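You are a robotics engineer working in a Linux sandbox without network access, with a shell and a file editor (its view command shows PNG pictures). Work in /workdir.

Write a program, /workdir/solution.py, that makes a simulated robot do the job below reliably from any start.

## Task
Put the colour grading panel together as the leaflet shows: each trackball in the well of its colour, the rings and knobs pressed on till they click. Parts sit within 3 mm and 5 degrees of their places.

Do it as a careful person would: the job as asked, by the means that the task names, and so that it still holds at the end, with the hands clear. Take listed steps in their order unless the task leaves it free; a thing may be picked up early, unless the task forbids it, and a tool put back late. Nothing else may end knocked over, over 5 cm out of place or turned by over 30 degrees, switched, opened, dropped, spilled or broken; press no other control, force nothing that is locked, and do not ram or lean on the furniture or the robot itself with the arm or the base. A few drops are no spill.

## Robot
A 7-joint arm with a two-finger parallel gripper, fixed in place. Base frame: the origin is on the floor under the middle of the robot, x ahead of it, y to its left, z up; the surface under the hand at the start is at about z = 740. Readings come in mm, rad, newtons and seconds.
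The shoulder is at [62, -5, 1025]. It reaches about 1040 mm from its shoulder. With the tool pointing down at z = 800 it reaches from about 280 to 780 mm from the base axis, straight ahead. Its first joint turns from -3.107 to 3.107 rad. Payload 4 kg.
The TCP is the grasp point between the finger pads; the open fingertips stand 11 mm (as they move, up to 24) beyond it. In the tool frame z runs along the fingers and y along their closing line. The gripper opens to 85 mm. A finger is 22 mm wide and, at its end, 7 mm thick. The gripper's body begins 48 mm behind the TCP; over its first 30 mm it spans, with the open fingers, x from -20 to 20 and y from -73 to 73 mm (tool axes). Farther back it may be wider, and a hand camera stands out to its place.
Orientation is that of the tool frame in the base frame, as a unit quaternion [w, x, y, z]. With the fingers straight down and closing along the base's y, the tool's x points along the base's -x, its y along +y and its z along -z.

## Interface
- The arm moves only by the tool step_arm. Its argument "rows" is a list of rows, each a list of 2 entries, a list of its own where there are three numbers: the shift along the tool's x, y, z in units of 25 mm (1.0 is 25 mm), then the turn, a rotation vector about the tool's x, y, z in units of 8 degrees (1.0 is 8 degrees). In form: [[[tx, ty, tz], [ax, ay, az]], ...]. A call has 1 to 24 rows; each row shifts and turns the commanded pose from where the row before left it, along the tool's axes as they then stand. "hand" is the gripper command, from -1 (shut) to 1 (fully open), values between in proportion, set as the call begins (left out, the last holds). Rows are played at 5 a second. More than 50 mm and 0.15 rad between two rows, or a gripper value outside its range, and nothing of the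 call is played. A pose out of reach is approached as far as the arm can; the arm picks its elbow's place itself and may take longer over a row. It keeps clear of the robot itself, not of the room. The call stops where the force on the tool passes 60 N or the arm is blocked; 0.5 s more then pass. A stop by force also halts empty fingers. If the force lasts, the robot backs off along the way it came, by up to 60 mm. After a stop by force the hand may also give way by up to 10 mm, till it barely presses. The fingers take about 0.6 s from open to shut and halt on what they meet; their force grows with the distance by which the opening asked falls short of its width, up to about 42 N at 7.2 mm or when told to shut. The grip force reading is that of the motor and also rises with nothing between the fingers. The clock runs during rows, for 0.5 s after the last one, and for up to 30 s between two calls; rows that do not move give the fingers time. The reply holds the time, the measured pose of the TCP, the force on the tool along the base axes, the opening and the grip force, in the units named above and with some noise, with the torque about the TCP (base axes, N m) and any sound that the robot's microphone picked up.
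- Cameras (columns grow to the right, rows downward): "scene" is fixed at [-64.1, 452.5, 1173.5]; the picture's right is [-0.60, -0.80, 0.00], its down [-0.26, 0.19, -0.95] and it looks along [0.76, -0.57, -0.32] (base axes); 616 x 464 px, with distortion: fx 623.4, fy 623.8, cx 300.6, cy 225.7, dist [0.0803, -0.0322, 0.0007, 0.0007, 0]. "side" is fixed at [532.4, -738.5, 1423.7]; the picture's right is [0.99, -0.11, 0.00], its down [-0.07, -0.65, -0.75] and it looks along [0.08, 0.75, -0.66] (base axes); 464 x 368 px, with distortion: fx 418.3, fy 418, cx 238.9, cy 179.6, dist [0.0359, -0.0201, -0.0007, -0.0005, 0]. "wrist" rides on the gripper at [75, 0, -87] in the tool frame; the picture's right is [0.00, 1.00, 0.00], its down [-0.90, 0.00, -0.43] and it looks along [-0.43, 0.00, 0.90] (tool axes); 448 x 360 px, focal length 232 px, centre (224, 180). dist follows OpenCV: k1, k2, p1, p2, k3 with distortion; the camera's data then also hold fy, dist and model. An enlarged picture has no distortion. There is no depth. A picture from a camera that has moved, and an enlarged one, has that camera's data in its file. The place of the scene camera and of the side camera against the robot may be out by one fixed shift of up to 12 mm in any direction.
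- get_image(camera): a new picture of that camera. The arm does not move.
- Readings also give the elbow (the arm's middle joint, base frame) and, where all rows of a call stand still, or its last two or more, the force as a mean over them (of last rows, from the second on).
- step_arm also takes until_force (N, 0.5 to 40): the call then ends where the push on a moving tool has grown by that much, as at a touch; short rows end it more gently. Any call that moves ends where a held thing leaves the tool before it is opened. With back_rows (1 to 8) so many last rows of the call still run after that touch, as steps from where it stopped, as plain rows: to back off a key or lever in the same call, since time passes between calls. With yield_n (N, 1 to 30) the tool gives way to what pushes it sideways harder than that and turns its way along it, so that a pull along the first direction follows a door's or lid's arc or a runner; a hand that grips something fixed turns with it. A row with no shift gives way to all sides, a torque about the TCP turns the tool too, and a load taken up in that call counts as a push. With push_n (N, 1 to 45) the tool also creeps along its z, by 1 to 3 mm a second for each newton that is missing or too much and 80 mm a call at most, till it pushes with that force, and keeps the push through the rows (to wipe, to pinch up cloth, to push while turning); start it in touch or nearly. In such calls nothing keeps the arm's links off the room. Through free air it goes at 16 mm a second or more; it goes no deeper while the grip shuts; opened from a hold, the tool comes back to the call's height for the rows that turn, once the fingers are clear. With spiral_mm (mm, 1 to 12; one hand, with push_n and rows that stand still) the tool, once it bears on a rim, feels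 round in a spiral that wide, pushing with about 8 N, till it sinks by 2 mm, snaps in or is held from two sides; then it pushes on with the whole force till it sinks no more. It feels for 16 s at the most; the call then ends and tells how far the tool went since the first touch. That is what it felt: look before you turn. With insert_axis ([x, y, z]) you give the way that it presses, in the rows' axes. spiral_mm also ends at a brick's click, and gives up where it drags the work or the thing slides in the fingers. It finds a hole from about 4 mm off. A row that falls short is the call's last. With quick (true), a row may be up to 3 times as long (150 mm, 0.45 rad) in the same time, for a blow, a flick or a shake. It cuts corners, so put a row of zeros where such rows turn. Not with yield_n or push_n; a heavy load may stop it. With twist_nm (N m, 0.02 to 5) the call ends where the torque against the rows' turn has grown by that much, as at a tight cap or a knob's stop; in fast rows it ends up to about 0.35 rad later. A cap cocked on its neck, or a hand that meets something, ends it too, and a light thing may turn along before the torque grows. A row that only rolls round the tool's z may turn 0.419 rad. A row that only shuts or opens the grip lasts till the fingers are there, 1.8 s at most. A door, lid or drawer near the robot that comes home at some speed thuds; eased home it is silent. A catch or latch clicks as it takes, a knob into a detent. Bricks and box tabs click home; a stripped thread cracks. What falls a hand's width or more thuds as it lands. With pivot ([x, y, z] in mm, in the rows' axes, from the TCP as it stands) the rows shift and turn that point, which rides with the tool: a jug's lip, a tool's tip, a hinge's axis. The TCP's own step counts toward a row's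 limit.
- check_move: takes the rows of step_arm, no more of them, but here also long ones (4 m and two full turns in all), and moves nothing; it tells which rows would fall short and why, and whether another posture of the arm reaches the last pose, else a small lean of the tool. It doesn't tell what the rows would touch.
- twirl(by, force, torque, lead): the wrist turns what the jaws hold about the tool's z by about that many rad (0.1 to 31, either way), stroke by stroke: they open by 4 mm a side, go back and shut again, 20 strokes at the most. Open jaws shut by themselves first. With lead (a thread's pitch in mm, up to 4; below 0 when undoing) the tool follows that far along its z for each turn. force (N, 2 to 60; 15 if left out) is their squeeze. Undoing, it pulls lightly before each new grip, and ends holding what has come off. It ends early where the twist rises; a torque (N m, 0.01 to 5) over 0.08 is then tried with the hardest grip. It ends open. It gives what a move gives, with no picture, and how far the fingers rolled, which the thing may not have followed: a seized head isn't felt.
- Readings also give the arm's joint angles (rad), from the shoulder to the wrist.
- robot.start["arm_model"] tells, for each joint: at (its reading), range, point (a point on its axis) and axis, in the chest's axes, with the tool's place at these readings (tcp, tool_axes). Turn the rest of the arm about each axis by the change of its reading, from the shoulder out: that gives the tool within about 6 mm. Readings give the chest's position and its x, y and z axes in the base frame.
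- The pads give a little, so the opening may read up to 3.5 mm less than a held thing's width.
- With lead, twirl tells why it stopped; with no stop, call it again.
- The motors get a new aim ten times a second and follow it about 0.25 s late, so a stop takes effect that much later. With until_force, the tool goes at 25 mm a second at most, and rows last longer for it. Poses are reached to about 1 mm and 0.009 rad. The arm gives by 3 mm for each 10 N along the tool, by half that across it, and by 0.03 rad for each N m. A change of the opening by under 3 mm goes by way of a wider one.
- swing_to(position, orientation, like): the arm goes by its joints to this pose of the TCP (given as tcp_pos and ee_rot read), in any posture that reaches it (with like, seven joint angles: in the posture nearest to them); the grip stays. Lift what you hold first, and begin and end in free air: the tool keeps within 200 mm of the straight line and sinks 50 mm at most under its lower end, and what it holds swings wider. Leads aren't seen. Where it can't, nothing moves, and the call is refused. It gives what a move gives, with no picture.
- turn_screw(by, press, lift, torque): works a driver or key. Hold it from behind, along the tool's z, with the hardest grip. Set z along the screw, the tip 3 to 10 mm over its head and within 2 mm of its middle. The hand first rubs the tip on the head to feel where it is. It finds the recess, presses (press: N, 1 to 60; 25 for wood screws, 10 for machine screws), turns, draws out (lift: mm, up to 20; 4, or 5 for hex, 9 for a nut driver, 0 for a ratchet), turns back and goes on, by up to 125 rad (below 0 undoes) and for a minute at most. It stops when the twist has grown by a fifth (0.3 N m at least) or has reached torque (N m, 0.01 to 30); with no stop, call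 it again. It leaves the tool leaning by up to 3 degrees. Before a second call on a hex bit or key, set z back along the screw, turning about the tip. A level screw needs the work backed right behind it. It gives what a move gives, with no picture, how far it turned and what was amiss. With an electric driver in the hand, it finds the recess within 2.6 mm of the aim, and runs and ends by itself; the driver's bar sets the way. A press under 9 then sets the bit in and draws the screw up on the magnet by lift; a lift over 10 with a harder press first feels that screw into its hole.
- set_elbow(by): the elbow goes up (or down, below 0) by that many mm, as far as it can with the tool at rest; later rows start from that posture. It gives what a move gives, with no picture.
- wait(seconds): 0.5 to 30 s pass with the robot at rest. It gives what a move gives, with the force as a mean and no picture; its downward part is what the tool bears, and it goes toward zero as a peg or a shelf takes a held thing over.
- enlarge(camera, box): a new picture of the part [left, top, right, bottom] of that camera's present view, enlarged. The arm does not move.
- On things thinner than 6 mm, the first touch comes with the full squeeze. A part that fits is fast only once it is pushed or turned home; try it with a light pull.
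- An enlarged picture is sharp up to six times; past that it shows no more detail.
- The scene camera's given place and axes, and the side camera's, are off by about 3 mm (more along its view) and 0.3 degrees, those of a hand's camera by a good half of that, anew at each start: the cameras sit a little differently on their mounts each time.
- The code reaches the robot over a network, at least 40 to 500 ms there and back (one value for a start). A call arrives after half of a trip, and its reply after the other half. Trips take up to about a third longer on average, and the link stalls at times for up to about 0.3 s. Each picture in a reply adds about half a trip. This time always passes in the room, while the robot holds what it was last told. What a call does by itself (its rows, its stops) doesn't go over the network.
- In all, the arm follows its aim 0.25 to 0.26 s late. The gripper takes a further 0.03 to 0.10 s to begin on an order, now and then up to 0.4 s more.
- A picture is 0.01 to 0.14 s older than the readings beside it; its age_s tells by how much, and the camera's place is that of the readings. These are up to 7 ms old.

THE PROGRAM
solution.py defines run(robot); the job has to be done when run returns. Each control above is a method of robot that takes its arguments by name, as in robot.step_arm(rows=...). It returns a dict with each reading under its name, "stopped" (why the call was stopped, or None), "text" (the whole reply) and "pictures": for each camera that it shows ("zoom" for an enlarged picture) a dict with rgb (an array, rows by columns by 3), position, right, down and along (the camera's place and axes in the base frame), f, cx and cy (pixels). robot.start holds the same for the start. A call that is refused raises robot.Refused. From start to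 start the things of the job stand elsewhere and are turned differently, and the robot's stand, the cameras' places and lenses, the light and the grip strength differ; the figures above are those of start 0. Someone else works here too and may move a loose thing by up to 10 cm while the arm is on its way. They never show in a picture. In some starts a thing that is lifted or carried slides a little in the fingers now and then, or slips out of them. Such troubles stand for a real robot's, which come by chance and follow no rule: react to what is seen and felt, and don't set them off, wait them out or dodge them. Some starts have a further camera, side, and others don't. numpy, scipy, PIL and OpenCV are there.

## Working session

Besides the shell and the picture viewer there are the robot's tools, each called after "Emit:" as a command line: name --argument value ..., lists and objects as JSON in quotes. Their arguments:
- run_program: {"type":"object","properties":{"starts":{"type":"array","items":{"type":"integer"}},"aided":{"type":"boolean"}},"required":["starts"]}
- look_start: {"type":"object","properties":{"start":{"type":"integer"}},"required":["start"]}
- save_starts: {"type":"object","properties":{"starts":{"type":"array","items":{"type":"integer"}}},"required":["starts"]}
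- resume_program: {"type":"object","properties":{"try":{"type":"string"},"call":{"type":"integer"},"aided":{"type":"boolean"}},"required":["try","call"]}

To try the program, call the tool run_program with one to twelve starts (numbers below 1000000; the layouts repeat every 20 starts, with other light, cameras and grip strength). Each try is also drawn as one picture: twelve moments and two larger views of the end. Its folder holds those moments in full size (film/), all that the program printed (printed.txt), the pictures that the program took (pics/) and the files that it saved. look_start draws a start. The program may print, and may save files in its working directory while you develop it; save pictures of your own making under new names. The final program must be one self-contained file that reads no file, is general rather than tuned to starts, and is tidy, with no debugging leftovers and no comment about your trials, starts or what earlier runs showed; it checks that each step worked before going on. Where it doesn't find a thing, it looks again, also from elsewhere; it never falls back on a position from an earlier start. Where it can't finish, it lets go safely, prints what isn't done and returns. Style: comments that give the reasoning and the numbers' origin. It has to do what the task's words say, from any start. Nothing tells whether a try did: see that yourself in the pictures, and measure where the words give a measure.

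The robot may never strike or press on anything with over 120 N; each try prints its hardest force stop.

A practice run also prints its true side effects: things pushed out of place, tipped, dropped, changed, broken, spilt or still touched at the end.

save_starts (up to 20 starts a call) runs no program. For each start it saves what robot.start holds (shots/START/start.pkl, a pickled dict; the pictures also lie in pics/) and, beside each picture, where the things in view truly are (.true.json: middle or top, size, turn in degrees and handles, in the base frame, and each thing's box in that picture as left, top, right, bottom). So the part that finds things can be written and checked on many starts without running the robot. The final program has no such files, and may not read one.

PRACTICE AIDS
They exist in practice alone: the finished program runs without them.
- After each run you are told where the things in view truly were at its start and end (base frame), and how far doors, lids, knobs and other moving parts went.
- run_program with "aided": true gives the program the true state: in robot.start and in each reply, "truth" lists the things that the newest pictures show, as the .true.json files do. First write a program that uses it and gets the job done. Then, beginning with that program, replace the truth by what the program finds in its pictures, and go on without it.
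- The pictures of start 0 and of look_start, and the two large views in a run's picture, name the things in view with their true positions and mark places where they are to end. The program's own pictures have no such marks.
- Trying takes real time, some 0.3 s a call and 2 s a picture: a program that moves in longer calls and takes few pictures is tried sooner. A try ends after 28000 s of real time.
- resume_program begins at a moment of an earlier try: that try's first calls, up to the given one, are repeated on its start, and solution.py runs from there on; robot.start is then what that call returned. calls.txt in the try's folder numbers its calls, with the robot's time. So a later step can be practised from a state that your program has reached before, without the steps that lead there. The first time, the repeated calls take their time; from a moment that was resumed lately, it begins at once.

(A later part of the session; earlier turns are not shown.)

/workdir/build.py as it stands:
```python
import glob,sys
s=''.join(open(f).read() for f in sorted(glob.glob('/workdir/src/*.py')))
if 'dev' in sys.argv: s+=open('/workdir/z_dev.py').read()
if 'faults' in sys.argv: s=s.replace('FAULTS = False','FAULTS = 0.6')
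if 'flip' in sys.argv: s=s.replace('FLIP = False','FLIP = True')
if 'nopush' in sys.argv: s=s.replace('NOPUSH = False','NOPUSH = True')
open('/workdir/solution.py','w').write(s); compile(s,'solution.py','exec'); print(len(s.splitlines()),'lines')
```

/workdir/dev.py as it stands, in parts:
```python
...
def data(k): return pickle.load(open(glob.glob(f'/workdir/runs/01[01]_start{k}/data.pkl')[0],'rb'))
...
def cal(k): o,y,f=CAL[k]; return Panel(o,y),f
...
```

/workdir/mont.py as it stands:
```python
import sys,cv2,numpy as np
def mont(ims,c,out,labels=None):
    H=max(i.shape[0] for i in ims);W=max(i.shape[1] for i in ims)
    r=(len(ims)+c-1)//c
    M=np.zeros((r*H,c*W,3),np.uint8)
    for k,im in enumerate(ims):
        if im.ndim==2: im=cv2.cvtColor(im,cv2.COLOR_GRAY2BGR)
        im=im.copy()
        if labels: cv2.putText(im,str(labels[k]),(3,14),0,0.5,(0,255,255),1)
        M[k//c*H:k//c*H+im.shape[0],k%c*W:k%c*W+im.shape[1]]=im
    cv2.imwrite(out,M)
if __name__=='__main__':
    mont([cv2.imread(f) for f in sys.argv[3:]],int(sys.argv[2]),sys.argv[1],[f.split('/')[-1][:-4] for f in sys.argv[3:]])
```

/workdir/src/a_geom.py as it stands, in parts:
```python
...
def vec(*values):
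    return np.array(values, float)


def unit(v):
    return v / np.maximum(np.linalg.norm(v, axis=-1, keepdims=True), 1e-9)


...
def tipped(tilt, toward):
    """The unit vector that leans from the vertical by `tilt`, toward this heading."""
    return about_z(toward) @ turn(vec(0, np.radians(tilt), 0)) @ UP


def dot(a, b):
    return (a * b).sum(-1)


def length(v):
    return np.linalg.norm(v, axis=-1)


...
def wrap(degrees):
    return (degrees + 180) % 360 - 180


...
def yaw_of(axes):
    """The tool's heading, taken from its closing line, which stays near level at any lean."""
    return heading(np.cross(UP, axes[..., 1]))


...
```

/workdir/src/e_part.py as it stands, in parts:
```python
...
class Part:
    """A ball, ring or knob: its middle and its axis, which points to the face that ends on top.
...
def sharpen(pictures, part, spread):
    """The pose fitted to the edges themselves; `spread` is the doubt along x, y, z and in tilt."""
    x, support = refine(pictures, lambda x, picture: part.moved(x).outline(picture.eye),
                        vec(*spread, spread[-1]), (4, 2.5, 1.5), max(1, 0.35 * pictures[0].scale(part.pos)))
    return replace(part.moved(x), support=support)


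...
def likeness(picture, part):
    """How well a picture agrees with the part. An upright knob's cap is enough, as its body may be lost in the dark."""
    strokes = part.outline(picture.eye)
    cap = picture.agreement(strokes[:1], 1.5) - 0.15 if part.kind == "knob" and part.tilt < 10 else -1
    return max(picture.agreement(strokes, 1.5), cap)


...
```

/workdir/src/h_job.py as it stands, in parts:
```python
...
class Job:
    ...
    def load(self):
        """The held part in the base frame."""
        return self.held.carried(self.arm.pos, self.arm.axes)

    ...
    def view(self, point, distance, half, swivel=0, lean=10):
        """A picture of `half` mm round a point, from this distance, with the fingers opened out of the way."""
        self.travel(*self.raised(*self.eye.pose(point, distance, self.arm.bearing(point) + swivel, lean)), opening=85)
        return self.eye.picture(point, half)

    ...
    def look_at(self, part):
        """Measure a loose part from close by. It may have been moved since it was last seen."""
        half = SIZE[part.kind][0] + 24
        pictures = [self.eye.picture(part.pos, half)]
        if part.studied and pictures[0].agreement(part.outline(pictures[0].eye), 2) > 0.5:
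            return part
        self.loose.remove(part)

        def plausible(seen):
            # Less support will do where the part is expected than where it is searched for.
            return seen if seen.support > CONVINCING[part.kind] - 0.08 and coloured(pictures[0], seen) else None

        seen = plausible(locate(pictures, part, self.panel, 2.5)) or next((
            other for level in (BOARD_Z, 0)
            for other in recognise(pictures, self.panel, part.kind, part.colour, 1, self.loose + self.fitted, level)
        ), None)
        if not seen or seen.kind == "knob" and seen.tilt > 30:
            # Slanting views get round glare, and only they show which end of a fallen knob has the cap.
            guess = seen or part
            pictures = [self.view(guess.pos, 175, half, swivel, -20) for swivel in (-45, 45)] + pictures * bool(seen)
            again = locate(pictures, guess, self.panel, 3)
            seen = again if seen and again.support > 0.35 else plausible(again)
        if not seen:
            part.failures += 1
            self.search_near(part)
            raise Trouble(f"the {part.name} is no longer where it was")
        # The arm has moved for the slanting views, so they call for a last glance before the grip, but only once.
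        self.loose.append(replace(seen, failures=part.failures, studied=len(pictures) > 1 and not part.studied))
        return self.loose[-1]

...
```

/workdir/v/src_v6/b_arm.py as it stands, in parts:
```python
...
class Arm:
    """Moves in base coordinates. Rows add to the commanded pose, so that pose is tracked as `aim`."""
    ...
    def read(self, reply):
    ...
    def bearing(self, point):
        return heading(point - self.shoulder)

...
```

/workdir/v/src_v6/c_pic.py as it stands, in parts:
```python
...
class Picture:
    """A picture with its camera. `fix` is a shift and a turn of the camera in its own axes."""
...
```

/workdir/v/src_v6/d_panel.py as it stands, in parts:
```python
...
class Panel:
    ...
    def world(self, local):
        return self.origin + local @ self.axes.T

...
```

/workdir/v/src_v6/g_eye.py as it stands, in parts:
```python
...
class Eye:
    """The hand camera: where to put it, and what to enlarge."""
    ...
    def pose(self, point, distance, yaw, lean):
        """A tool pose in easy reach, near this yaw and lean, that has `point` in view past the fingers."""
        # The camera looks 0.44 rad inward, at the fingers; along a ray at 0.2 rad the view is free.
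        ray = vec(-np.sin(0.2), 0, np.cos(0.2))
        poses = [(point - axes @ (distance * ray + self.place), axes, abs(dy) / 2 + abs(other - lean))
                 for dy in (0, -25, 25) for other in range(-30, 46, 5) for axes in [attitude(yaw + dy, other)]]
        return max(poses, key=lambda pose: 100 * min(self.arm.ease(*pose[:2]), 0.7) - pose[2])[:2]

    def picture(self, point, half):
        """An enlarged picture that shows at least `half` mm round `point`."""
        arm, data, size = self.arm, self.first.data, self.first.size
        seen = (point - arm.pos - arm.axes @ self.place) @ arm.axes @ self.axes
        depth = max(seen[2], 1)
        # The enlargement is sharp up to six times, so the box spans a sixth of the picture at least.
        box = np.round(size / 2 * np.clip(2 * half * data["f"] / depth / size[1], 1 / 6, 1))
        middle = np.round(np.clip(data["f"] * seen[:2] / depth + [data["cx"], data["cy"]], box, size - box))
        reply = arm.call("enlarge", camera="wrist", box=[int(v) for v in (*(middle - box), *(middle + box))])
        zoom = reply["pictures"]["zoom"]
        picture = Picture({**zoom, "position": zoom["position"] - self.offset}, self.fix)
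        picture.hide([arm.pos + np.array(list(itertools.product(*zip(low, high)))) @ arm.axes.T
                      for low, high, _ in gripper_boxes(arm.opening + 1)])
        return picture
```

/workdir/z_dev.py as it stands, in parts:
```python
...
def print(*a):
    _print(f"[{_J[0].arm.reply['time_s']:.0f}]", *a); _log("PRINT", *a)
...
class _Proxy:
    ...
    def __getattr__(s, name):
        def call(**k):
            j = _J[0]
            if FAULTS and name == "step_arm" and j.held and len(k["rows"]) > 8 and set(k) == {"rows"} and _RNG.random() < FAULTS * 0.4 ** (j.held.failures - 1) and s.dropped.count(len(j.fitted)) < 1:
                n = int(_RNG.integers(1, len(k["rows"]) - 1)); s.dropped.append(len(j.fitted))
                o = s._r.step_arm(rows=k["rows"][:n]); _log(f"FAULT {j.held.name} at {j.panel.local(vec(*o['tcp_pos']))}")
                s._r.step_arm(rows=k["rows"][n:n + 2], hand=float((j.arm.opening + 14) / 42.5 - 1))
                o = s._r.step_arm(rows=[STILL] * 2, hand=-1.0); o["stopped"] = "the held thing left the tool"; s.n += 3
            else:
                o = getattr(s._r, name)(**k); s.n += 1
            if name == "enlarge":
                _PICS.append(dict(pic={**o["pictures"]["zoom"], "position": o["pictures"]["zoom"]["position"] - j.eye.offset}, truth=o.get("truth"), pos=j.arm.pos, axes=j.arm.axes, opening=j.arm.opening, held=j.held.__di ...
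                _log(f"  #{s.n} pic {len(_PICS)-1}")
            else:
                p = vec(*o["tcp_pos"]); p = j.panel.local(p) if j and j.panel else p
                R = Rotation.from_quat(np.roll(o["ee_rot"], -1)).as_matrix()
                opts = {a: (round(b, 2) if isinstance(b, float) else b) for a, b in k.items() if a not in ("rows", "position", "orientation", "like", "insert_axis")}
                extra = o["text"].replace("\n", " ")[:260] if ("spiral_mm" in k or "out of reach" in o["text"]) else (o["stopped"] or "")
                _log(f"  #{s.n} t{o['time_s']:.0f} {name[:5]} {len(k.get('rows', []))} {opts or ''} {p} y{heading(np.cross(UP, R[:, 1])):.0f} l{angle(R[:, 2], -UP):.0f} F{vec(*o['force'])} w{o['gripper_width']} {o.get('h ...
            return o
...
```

View /workdir/v/show.png

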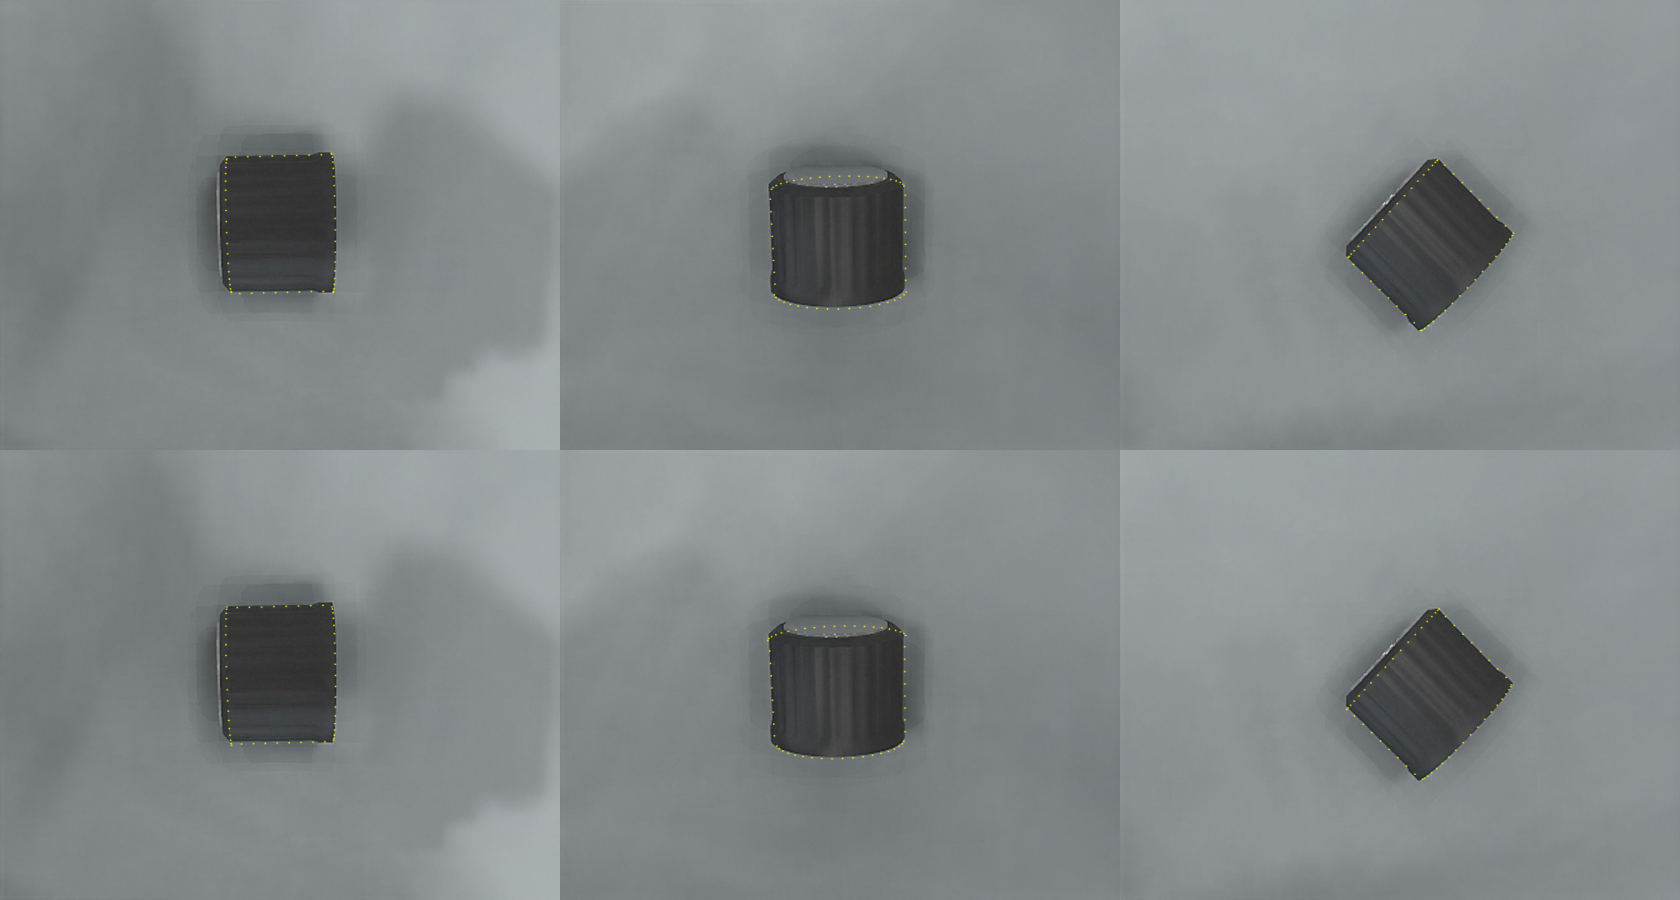

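```bash
cd /workdir && python - <<'E'
s=open('/workdir/src/g_eye.py').read()
s=s.replace('''    def picture(self, point, half):''','''    def slants(self, part, distance):
        """The two pairs of swivel and lean that, as far as the arm allows, show most of the part's two ends."""
        def facing(slant):
            pos, axes = self.pose(part.pos, distance, self.arm.bearing(part.pos) + slant[0], slant[1])
            return dot(unit(pos + axes @ self.place - part.pos), part.axis)

        # Either lean puts the line of sight about 30 degrees off the vertical.
        slants = sorted(itertools.product((-70, -35, 0, 35, 70), (-20, 40)), key=facing)
        return slants[0], slants[-1]

    def picture(self, point, half):''')
open('/workdir/src/g_eye.py','w').write(s)
s=open('/workdir/src/h_job.py').read()
old='''            pictures = [self.view(guess.pos, 175, half, swivel, -20) for swivel in (-45, 45)] + pictures * bool(seen)
'''
new='''            slanting = [self.view(guess.pos, 175, half, *slant) for slant in self.eye.slants(guess, 175)]
            pictures = slanting + pictures * bool(seen)
'''
assert old in s
open('/workdir/src/h_job.py','w').write(s.replace(old,new))
E
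cat > t_slant.py <<'E'
from dev import *
class Rb: pass
for k in (2,3,12,13,16):
    D=data(k); panel,fix=cal(k); rb=Rb(); rb.start=D['start']; arm=Arm(rb); eye=Eye(rb,arm)
    for xy in ((-200,0),(-100,200),(40,-250),(120,50)):
        out=f'{k} r{length((panel.world(vec(*xy,0))-arm.shoulder)[:2]):.0f}'
        for h in (0,45,90,135):
            part=Part('knob',panel.world(vec(*xy,-18)),tipped(90,h)); o=[]
            for sw,l in eye.slants(part,175):
                pos,axes=eye.pose(part.pos,175,arm.bearing(part.pos)+sw,l)
                o.append(f"{dot(unit(pos+axes@eye.place-part.pos),part.axis):+.2f}({wrap(yaw_of(axes)-arm.bearing(part.pos)):.0f},{np.degrees(np.arcsin(axes[2,0])):.0f})")
            out+=f' | h{h} '+' '.join(o)
        print(out)
E
OMP_NUM_THREADS=1 python t_slant.py
```

```text
2 r418 | h0 -0.37(70,-20) +0.52(-70,-20) | h45 -0.23(-35,25) +0.51(-35,-20) | h90 -0.23(35,25) +0.51(35,-20) | h135 -0.39(-70,-20) +0.52(70,-20)
2 r642 | h0 -0.48(-70,40) +0.52(-70,-20) | h45 -0.46(-35,40) +0.43(-35,-15) | h90 -0.47(35,40) +0.44(35,-15) | h135 -0.48(70,40) +0.52(70,-20)
2 r431 | h0 -0.24(-70,35) +0.50(-35,-20) | h45 -0.29(70,35) +0.52(35,-20) | h90 -0.41(-70,-20) +0.52(70,-20) | h135 -0.52(-70,-20) +0.40(-70,35)
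2 r654 | h0 -0.47(-35,40) +0.46(-70,-20) | h45 -0.41(35,40) +0.37(0,-10) | h90 -0.46(35,40) +0.49(70,-20) | h135 -0.50(-70,-20) +0.48(70,-20)
3 r330 | h0 -0.15(60,25) +0.51(0,-20) | h45 -0.31(-70,-20) +0.51(70,-20) | h90 -0.52(-70,-20) +0.45(70,-20) | h135 -0.52(-35,-20) +0.21(-60,25)
3 r445 | h0 -0.24(-70,35) +0.50(-35,-20) | h45 -0.29(70,35) +0.52(35,-20) | h90 -0.41(-70,-20) +0.52(70,-20) | h135 -0.52(-70,-20) +0.40(-70,35)
3 r646 | h0 -0.48(35,40) +0.39(70,-20) | h45 -0.48(70,40) +0.52(70,-20) | h90 -0.52(-70,-20) +0.47(-70,40) | h135 -0.35(0,-10) +0.45(-35,40)
3 r644 | h0 -0.40(35,40) +0.37(0,-10) | h45 -0.47(35,40) +0.48(70,-20) | h90 -0.49(-70,-20) +0.49(70,-20) | h135 -0.47(-70,-20) +0.47(-35,40)
12 r487 | h0 -0.30(35,30) +0.51(0,-20) | h45 -0.47(70,40) +0.51(70,-20) | h90 -0.52(-70,-20) +0.47(-70,40) | h135 -0.52(-35,-20) +0.37(-70,40)
12 r579 | h0 -0.36(-35,35) +0.52(0,-20) | h45 -0.40(35,35) +0.52(35,-20) | h90 -0.47(70,40) +0.51(70,-20) | h135 -0.50(-70,-20) +0.46(-70,40)
12 r801 | h0 -0.47(35,40) +0.02(0,10) | h45 -0.43(45,40) +0.22(-45,40) | h90 -0.15(45,40) +0.45(-45,40) | h135 -0.02(0,10) +0.47(-25,40)
12 r796 | h0 -0.42(-25,40) +0.03(0,10) | h45 -0.48(45,40) +0.04(-45,40) | h90 -0.31(45,40) +0.36(-45,40) | h135 -0.02(0,10) +0.48(-45,40)
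13 r420 | h0 -0.20(-35,25) +0.52(0,-20) | h45 -0.28(70,30) +0.52(35,-20) | h90 -0.48(-70,-20) +0.50(70,-20) | h135 -0.51(-35,-20) +0.30(-70,30)
13 r567 | h0 -0.39(-35,35) +0.51(-35,-20) | h45 -0.39(35,35) +0.51(35,-20) | h90 -0.48(70,40) +0.52(70,-20) | h135 -0.52(-70,-20) +0.48(-70,40)
13 r696 | h0 -0.46(35,40) +0.27(35,-5) | h45 -0.49(-95,-20) +0.45(95,-20) | h90 -0.48(-95,-20) +0.51(95,-20) | h135 -0.28(-35,-5) +0.48(-25,40)
13 r743 | h0 -0.45(-25,40) +0.11(0,5) | h45 -0.48(35,40) +0.16(-70,40) | h90 -0.46(70,40) +0.43(-70,40) | h135 -0.25(70,40) +0.46(-35,40)
16 r476 | h0 -0.27(35,30) +0.52(0,-20) | h45 -0.44(70,40) +0.51(35,-20) | h90 -0.50(-70,-20) +0.48(70,-20) | h135 -0.52(-35,-20) +0.43(-70,40)
16 r604 | h0 -0.38(-35,35) +0.50(-35,-20) | h45 -0.40(35,35) +0.52(35,-20) | h90 -0.48(70,40) +0.52(70,-20) | h135 -0.52(-70,-20) +0.47(-70,40)
16 r764 | h0 -0.46(35,40) +0.11(0,5) | h45 -0.45(45,40) +0.17(-45,40) | h90 -0.20(45,40) +0.43(-45,40) | h135 -0.10(0,5) +0.48(-25,40)
16 r797 | h0 -0.44(-25,40) +0.03(0,10) | h45 -0.48(45,40) +0.02(0,10) | h90 -0.35(45,40) +0.32(-45,40) | h135 -0.02(45,40) +0.48(-45,40)
```

```bash
cd /workdir && cat > t_end2.py <<'E'
from dev import *
rows=pickle.load(open('v/fallen.pkl','rb')); R=[]
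for f,pics,fix,P,pos,axis in rows:
    ps=[Picture(d,fix) for d in pics]
    a=sharpen(ps,Part('knob',pos,axis),(3,3,1e-3,1e-5)); b=sharpen(ps,Part('knob',pos+1.1*axis*0,-axis),(3,3,1e-3,1e-5))
    if a.support<0.55 or abs(axis[2])>0.3: continue
    for p in ps:
        a1=sharpen([p],a,(3,3,1e-3,1e-5)); b1=sharpen([p],b,(3,3,1e-3,1e-5))
        R.append((float(a.axis@unit(p.eye-a.pos)),(a1.support+likeness(p,a1))/2,(b1.support+likeness(p,b1))/2))
R=np.array(sorted(R))
for lo,hi in ((-1,-.45),(-.45,-.3),(-.3,-.2),(-.2,.2),(.2,.3),(.3,.45),(.45,1)):
    r=R[(R[:,0]>=lo)&(R[:,0]<hi)]
    print(lo,hi,len(r),np.sort(r[:,1]-r[:,2]).round(2)[:14])
E
OMP_NUM_THREADS=1 python t_end2.py
```

```text
-1 -0.45 11 [-0.31  0.3   0.33  0.34  0.35  0.37  0.39  0.4   0.41  0.41  0.47]
-0.45 -0.3 13 [0.37 0.4  0.4  0.41 0.43 0.44 0.44 0.44 0.44 0.45 0.45 0.48 0.5 ]
-0.3 -0.2 13 [-0.03  0.01  0.02  0.07  0.07  0.14  0.42  0.42  0.45  0.45  0.51  0.52  0.61]
-0.2 0.2 38 [-0.05 -0.03 -0.03 -0.02 -0.02 -0.02 -0.02 -0.02 -0.02 -0.02 -0.02 -0.02 -0.02 -0.01]
0.2 0.3 0 []
0.3 0.45 9 [0.   0.29 0.31 0.36 0.36 0.42 0.45 0.46 0.47]
0.45 1 3 [0.2  0.3  0.43]
```

```bash
cd /workdir && python build.py dev && awk 'length>120' src/*.py
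```

```text
1736 lines
```

Emit:
run_program --starts '[113,103,104,110,111,115,117,119]'

```text
start 113: the program ran to its end; ended at 395 s after 253 calls; force stops 0; side effects: none; picture: runs/025_start113/film.png
truly, at the start (base frame, mm): blue trackball middle [681.0, 199.0, 769.0], turned -178.0 degrees; green trackball middle [555.0, 80.0, 769.0], turned 149.0 degrees; red trackball middle [505.0, 242.0, 769.0], turned -48.0 degrees; trackball ring middle [523.0, -143.0, 758.0], turned 122.0 degrees; trackball ring middle [525.0, -49.0, 758.0], turned -50.0 degrees; trackball ring middle [714.0, -278.0, 755.0], turned -129.0 degrees; panel knob middle [514.0, -214.0, 760.0], turned 29.0 degrees; panel knob middle [532.0, 25.0, 760.0], turned -149.0 degrees; panel knob middle [815.0, 137.0, 749.0], turned -81.0 degrees; panel knob middle [476.0, 91.0, 750.0], turned -97.0 degrees
truly, at the end (base frame, mm): blue trackball middle [655.0, 115.0, 784.0], turned 132.0 degrees; green trackball middle [655.0, 30.0, 784.0], turned 140.0 degrees; red trackball middle [655.0, -55.0, 784.0], turned -78.0 degrees; trackball ring middle [655.0, -55.0, 786.0], turned 144.0 degrees; trackball ring middle [655.0, 115.0, 786.0], turned -30.0 degrees; trackball ring middle [655.0, 30.0, 786.0], turned -97.0 degrees; panel knob middle [727.0, -5.0, 790.0], turned 49.0 degrees; panel knob middle [727.0, 65.0, 790.0], turned -135.0 degrees; panel knob middle [727.0, 135.0, 790.0], turned -67.0 degrees; panel knob middle [727.0, -75.0, 790.0], turned 99.0 degrees; grading panel middle [685.0, 30.0, 771.0], turned -90.0 degrees; panel parts board middle [640.0, 30.0, 761.0], turned -90.0 degrees; grading panel leaflet middle [981.0, 48.0, 873.0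], turned -98.0 degrees
[173] Trying again: the ring slipped out.
[391] The panel is together.

start 103: the program ran to its end; ended at 350 s after 241 calls; force stops 0; side effects: none; picture: runs/025_start103/film.png
truly, at the start (base frame, mm): blue trackball middle [431.0, 170.0, 769.0], turned 107.0 degrees; green trackball middle [369.0, -16.0, 758.0], turned -118.0 degrees; red trackball middle [463.0, 23.0, 769.0], turned 10.0 degrees; trackball ring middle [667.0, -336.0, 758.0], turned -3.0 degrees; trackball ring middle [410.0, -241.0, 758.0], turned 88.0 degrees; trackball ring middle [541.0, -372.0, 757.0], turned -16.0 degrees; panel knob middle [698.0, -34.0, 749.0], turned -87.0 degrees; panel knob middle [429.0, -351.0, 760.0], turned -126.0 degrees; panel knob middle [549.0, 95.0, 760.0], turned -91.0 degrees; panel knob middle [598.0, -390.0, 750.0], turned -5.0 degrees; grading panel middle [585.0, -70.0, 771.0], turned -90.0 degrees; panel parts board middle [540.0, -70.0, 761.0], turned -90.0 degrees
truly, at the end (base frame, mm): blue trackball middle [555.0, 16.0, 784.0], turned 75.0 degrees; green trackball middle [555.0, -69.0, 784.0], turned -127.0 degrees; red trackball middle [555.0, -155.0, 784.0], turned -11.0 degrees; trackball ring middle [555.0, -70.0, 786.0], turned 57.0 degrees; trackball ring middle [555.0, 15.0, 786.0], turned 118.0 degrees; trackball ring middle [555.0, -155.0, 786.0], turned 53.0 degrees; panel knob middle [627.0, -35.0, 790.0], turned -77.0 degrees; panel knob middle [627.0, -105.0, 790.0], turned -96.0 degrees; panel knob middle [627.0, 35.0, 790.0], turned -160.0 degrees; panel knob middle [627.0, -175.0, 790.0], turned 6.0 degrees; grading panel middle [585.0, -70.0, 771.0], turned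 -90.0 degrees; panel parts board middle [540.0, -70.0, 761.0], turned -90.0 degrees; grading panel leaflet middle [887.0, -114.0, 873.0], turned -90.0 degrees
[348] The panel is together.

start 104: the program ran to its end; ended at 369 s after 256 calls; force stops 0; side effects: none; picture: runs/025_start104/film.png
truly, at the start (base frame, mm): blue trackball middle [777.0, 161.0, 769.0], turned -161.0 degrees; green trackball middle [569.0, 154.0, 769.0], turned -44.0 degrees; red trackball middle [475.0, 129.0, 758.0], turned -34.0 degrees; trackball ring middle [519.0, -206.0, 758.0], turned 133.0 degrees; trackball ring middle [647.0, -281.0, 758.0], turned -154.0 degrees; trackball ring middle [537.0, -92.0, 758.0], turned 156.0 degrees; panel knob middle [547.0, 213.0, 760.0], turned 42.0 degrees; panel knob middle [486.0, 37.0, 750.0], turned 94.0 degrees; panel knob middle [554.0, -298.0, 760.0], turned 170.0 degrees; panel knob middle [481.0, -295.0, 749.0], turned -23.0 degrees; panel parts board middle [640.0, -20.0, 761.0], turned -90.0 degrees; grading panel middle [685.0, -20.0, 771.0], turned -90.0 degrees
truly, at the end (base frame, mm): blue trackball middle [655.0, 65.0, 784.0], turned -151.0 degrees; green trackball middle [655.0, -20.0, 784.0], turned -63.0 degrees; red trackball middle [655.0, -104.0, 784.0], turned -54.0 degrees; trackball ring middle [655.0, -20.0, 786.0], turned 153.0 degrees; trackball ring middle [655.0, -105.0, 786.0], turned -74.0 degrees; trackball ring middle [655.0, 65.0, 786.0], turned 177.0 degrees; panel knob middle [727.0, 85.0, 790.0], turned 111.0 degrees; panel knob middle [727.0, -125.0, 790.0], turned -82.0 degrees; panel knob middle [727.0, 15.0, 790.0], turned -160.0 degrees; panel knob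 middle [727.0, -55.0, 790.0], turned -23.0 degrees; grading panel middle [685.0, -20.0, 771.0], turned -90.0 degrees; panel parts board middle [640.0, -20.0, 761.0], turned -90.0 degrees; grading panel leaflet middle [957.0, -35.0, 873.0], turned -82.0 degrees
[367] The panel is together.

start 110: the program ran to its end; ended at 388 s after 245 calls; force stops 0; side effects: none; picture: runs/025_start110/film.png
truly, at the start (base frame, mm): blue trackball middle [712.0, -87.0, 758.0], turned -71.0 degrees; green trackball middle [667.0, 75.0, 769.0], turned -31.0 degrees; red trackball middle [402.0, -18.0, 769.0], turned 90.0 degrees; trackball ring middle [618.0, -424.0, 757.0], turned 141.0 degrees; trackball ring middle [380.0, -326.0, 753.0], turned 13.0 degrees; trackball ring middle [662.0, -328.0, 758.0], turned 173.0 degrees; panel knob middle [379.0, 52.0, 750.0], turned 89.0 degrees; panel knob middle [500.0, 56.0, 760.0], turned -118.0 degrees; panel knob middle [462.0, -273.0, 760.0], turned 80.0 degrees; panel knob middle [717.0, -34.0, 749.0], turned -33.0 degrees; grading panel middle [585.0, -120.0, 771.0], turned -90.0 degrees; panel parts board middle [540.0, -120.0, 761.0], turned -90.0 degrees
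truly, at the end (base frame, mm): blue trackball middle [555.0, -35.0, 784.0], turned -42.0 degrees; green trackball middle [555.0, -120.0, 784.0], turned -102.0 degrees; red trackball middle [555.0, -204.0, 784.0], turned 68.0 degrees; trackball ring middle [555.0, -205.0, 786.0], turned 128.0 degrees; trackball ring middle [555.0, -120.0, 786.0], turned 33.0 degrees; trackball ring middle [555.0, -35.0, 786.0], turned -126.0 degrees; panel knob middle [627.0, -225.0, 790.0], turned -72.0 degrees; panel knob middle [627.0, -85.0, 790.0], turned -128.0 degrees; panel knob middle [627.0, -155.0, 790.0], turned 100.0 degrees; panel knob middle [627.0, -15.0, 790.0], turned -53.0 degrees; grading panel middle [585.0, -120.0, 771.0], turned -90.0 degrees; panel parts board middle [540.0, -120.0, 761.0], turned -90.0 degrees; grading panel leaflet middle [866.0, -146.0, 873.0], turned -95.0 degrees
[385] The panel is together.

start 111: the program ran to its end; ended at 418 s after 254 calls; force stops 0; side effects: none; picture: runs/025_start111/film.png
truly, at the start (base frame, mm): blue trackball middle [797.0, 206.0, 758.0], turned 176.0 degrees; green trackball middle [708.0, 299.0, 769.0], turned -99.0 degrees; red trackball middle [518.0, 310.0, 769.0], turned 65.0 degrees; trackball ring middle [546.0, -277.0, 756.0], turned 49.0 degrees; trackball ring middle [543.0, -175.0, 758.0], turned 45.0 degrees; trackball ring middle [723.0, -211.0, 758.0], turned -87.0 degrees; panel knob middle [507.0, 169.0, 760.0], turned -115.0 degrees; panel knob middle [465.0, 129.0, 749.0], turned 4.0 degrees; panel knob middle [480.0, -17.0, 749.0], turned -69.0 degrees; panel knob middle [472.0, 246.0, 750.0], turned -82.0 degrees
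truly, at the end (base frame, mm): blue trackball middle [655.0, 115.0, 784.0], turned -174.0 degrees; green trackball middle [655.0, 30.0, 784.0], turned -119.0 degrees; red trackball middle [654.0, -55.0, 784.0], turned 24.0 degrees; trackball ring middle [655.0, -55.0, 786.0], turned 101.0 degrees; trackball ring middle [655.0, 115.0, 786.0], turned 75.0 degrees; trackball ring middle [655.0, 30.0, 786.0], turned -63.0 degrees; panel knob middle [727.0, 135.0, 790.0], turned -126.0 degrees; panel knob middle [727.0, -5.0, 790.0], turned -16.0 degrees; panel knob middle [727.0, 65.0, 790.0], turned -60.0 degrees; panel knob middle [727.0, -75.0, 790.0], turned -6.0 degrees; grading panel middle [685.0, 30.0, 771.0], turned -90.0 degrees; panel parts board middle [640.0, 30.0, 761.0], turned -90.0 degrees; grading panel leaflet middle [975.0, -50.0, 873.0], turned -80.0 degrees
[413] The panel is together.

start 115: the program ran to its end; ended at 417 s after 254 calls; force stops 0; side effects: none; picture: runs/025_start115/film.png
truly, at the start (base frame, mm): blue trackball middle [512.0, -109.0, 769.0], turned -22.0 degrees; green trackball middle [420.0, -40.0, 758.0], turned -85.0 degrees; red trackball middle [567.0, 244.0, 769.0], turned -75.0 degrees; trackball ring middle [480.0, -301.0, 758.0], turned 83.0 degrees; trackball ring middle [497.0, -208.0, 758.0], turned -100.0 degrees; trackball ring middle [673.0, -327.0, 756.0], turned 128.0 degrees; panel knob middle [559.0, -222.0, 760.0], turned -47.0 degrees; panel knob middle [727.0, 221.0, 760.0], turned 23.0 degrees; panel knob middle [437.0, -128.0, 749.0], turned 80.0 degrees; panel knob middle [429.0, 64.0, 750.0], turned -93.0 degrees; panel parts board middle [590.0, -20.0, 761.0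], turned -90.0 degrees; grading panel middle [635.0, -20.0, 771.0], turned -90.0 degrees
truly, at the end (base frame, mm): blue trackball middle [605.0, 65.0, 784.0], turned -5.0 degrees; green trackball middle [605.0, -20.0, 784.0], turned -81.0 degrees; red trackball middle [606.0, -105.0, 784.0], turned -166.0 degrees; trackball ring middle [605.0, -20.0, 786.0], turned 123.0 degrees; trackball ring middle [605.0, 65.0, 786.0], turned -60.0 degrees; trackball ring middle [605.0, -105.0, 786.0], turned 157.0 degrees; panel knob middle [677.0, 15.0, 790.0], turned -27.0 degrees; panel knob middle [677.0, 85.0, 790.0], turned 34.0 degrees; panel knob middle [677.0, -55.0, 790.0], turned 70.0 degrees; panel knob middle [677.0, -125.0, 790.0], turned 110.0 degrees; grading panel middle [635.0, -20.0, 771.0], turned -90.0 degrees; panel parts board middle [590.0, -20.0, 761.0], turned -90.0 degrees; grading panel leaflet middle [917.0, -89.0, 873.0], turned -87.0 degrees
[413] The panel is together.

start 117: the program ran to its end; ended at 507 s after 275 calls; force stops 0; side effects: none; picture: runs/025_start117/film.png
truly, at the start (base frame, mm): blue trackball middle [547.0, 76.0, 769.0], turned -120.0 degrees; green trackball middle [676.0, 103.0, 769.0], turned -14.0 degrees; red trackball middle [478.0, 123.0, 769.0], turned -2.0 degrees; trackball ring middle [513.0, -408.0, 758.0], turned 89.0 degrees; trackball ring middle [446.0, -320.0, 757.0], turned 50.0 degrees; trackball ring middle [745.0, -384.0, 754.0], turned 33.0 degrees; panel knob middle [471.0, 68.0, 760.0], turned 3.0 degrees; panel knob middle [755.0, -9.0, 749.0], turned 70.0 degrees; panel knob middle [425.0, -204.0, 749.0], turned 0.0 degrees; panel knob middle [431.0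, -112.0, 750.0], turned -82.0 degrees; panel parts board middle [590.0, -170.0, 761.0], turned -90.0 degrees; grading panel middle [635.0, -170.0, 771.0], turned -90.0 degrees
truly, at the end (base frame, mm): blue trackball middle [605.0, -85.0, 784.0], turned -160.0 degrees; green trackball middle [605.0, -170.0, 784.0], turned -44.0 degrees; red trackball middle [604.0, -255.0, 784.0], turned -43.0 degrees; trackball ring middle [605.0, -170.0, 786.0], turned 109.0 degrees; trackball ring middle [605.0, -255.0, 786.0], turned 59.0 degrees; trackball ring middle [605.0, -85.0, 786.0], turned 21.0 degrees; panel knob middle [677.0, -205.0, 790.0], turned -27.0 degrees; panel knob middle [677.0, -65.0, 790.0], turned 61.0 degrees; panel knob middle [677.0, -135.0, 790.0], turned 14.0 degrees; panel knob middle [677.0, -275.0, 790.0], turned -41.0 degrees; grading panel middle [635.0, -170.0, 771.0], turned -90.0 degrees; panel parts board middle [590.0, -170.0, 761.0], turned -90.0 degrees; grading panel leaflet middle [923.0, -273.0, 873.0], turned -90.0 degrees
[175] Trying again: the ring slipped out.
[352] Trying again: the knob slipped out.
[500] The panel is together.

start 119: the program ran to its end; ended at 370 s after 251 calls; force stops 0; side effects: none; picture: runs/025_start119/film.png
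truly, at the start (base frame, mm): blue trackball middle [713.0, 177.0, 769.0], turned -137.0 degrees; green trackball middle [806.0, 117.0, 758.0], turned 22.0 degrees; red trackball middle [513.0, 83.0, 769.0], turned 174.0 degrees; trackball ring middle [534.0, -354.0, 758.0], turned -27.0 degrees; trackball ring middle [717.0, -280.0, 758.0], turned 175.0 degrees; trackball ring middle [537.0, -160.0, 758.0], turned 54.0 degrees; panel knob middle [749.0, 135.0, 760.0], turned -136.0 degrees; panel knob middle [474.0, -31.0, 750.0], turned -82.0 degrees; panel knob middle [826.0, -2.0, 749.0], turned 104.0 degrees; panel knob middle [481.0, 131.0, 749.0], turned -115.0 degrees; panel parts board middle [640.0, -70.0, 761.0], turned -90.0 degrees; grading panel middle [685.0, -70.0, 771.0], turned -90.0 degrees
truly, at the end (base frame, mm): blue trackball middle [655.0, 15.0, 784.0], turned -156.0 degrees; green trackball middle [654.0, -69.0, 784.0], turned 13.0 degrees; red trackball middle [655.0, -155.0, 784.0], turned 154.0 degrees; trackball ring middle [655.0, -155.0, 786.0], turned 3.0 degrees; trackball ring middle [655.0, -70.0, 786.0], turned -176.0 degrees; trackball ring middle [655.0, 15.0, 786.0], turned 74.0 degrees; panel knob middle [727.0, 35.0, 790.0], turned -145.0 degrees; panel knob middle [727.0, -175.0, 790.0], turned 115.0 degrees; panel knob middle [727.0, -35.0, 790.0], turned 105.0 degrees; panel knob middle [727.0, -105.0, 790.0], turned -121.0 degrees; grading panel middle [685.0, -70.0, 771.0], turned -90.0 degrees; panel parts board middle [640.0, -70.0, 761.0], turned -90.0 degrees; grading panel leaflet middle [963.0, -155.0, 873.0], turned -87.0 degrees
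[368] The panel is together.
```

```bash
cd /workdir && grep -h -- "-> knob.* t\(8\|9\)[0-9] " runs/025_*/log.txt | uniq | cut -c1-70; cp -r src v/src_v7; sed -i 's/if FAULTS and name == "step_arm" and j.held and len/if FAULTS and name == "step_arm" and j.held and j.held.kind != "ball" and len/' z_dev.py && python build.py dev faults
```

```text
 -> knob[  14.3 -319.9  -28.8] t90 h-96 s0.75
 -> knob[-199.    56.9  -28.8] t90 h-175 s0.76
 -> knob[-206.2  171.4  -28.8] t90 h-180 s0.80
 -> knob[-213.   215.9  -28.8] t90 h-172 s0.67
 -> knob[-208.3   60.7  -27.9] t96 h173 s0.72
 -> knob[-206.7   84.4  -28.8] t90 h177 s0.84
 -> knob[-204.    58.1  -28.8] t90 h-173 s0.81
 -> knob[-161.1 -225.6  -17.8] t90 h-105 s0.76
 -> knob[-211.3   38.7  -28.8] t90 h-172 s0.74
1736 lines
```

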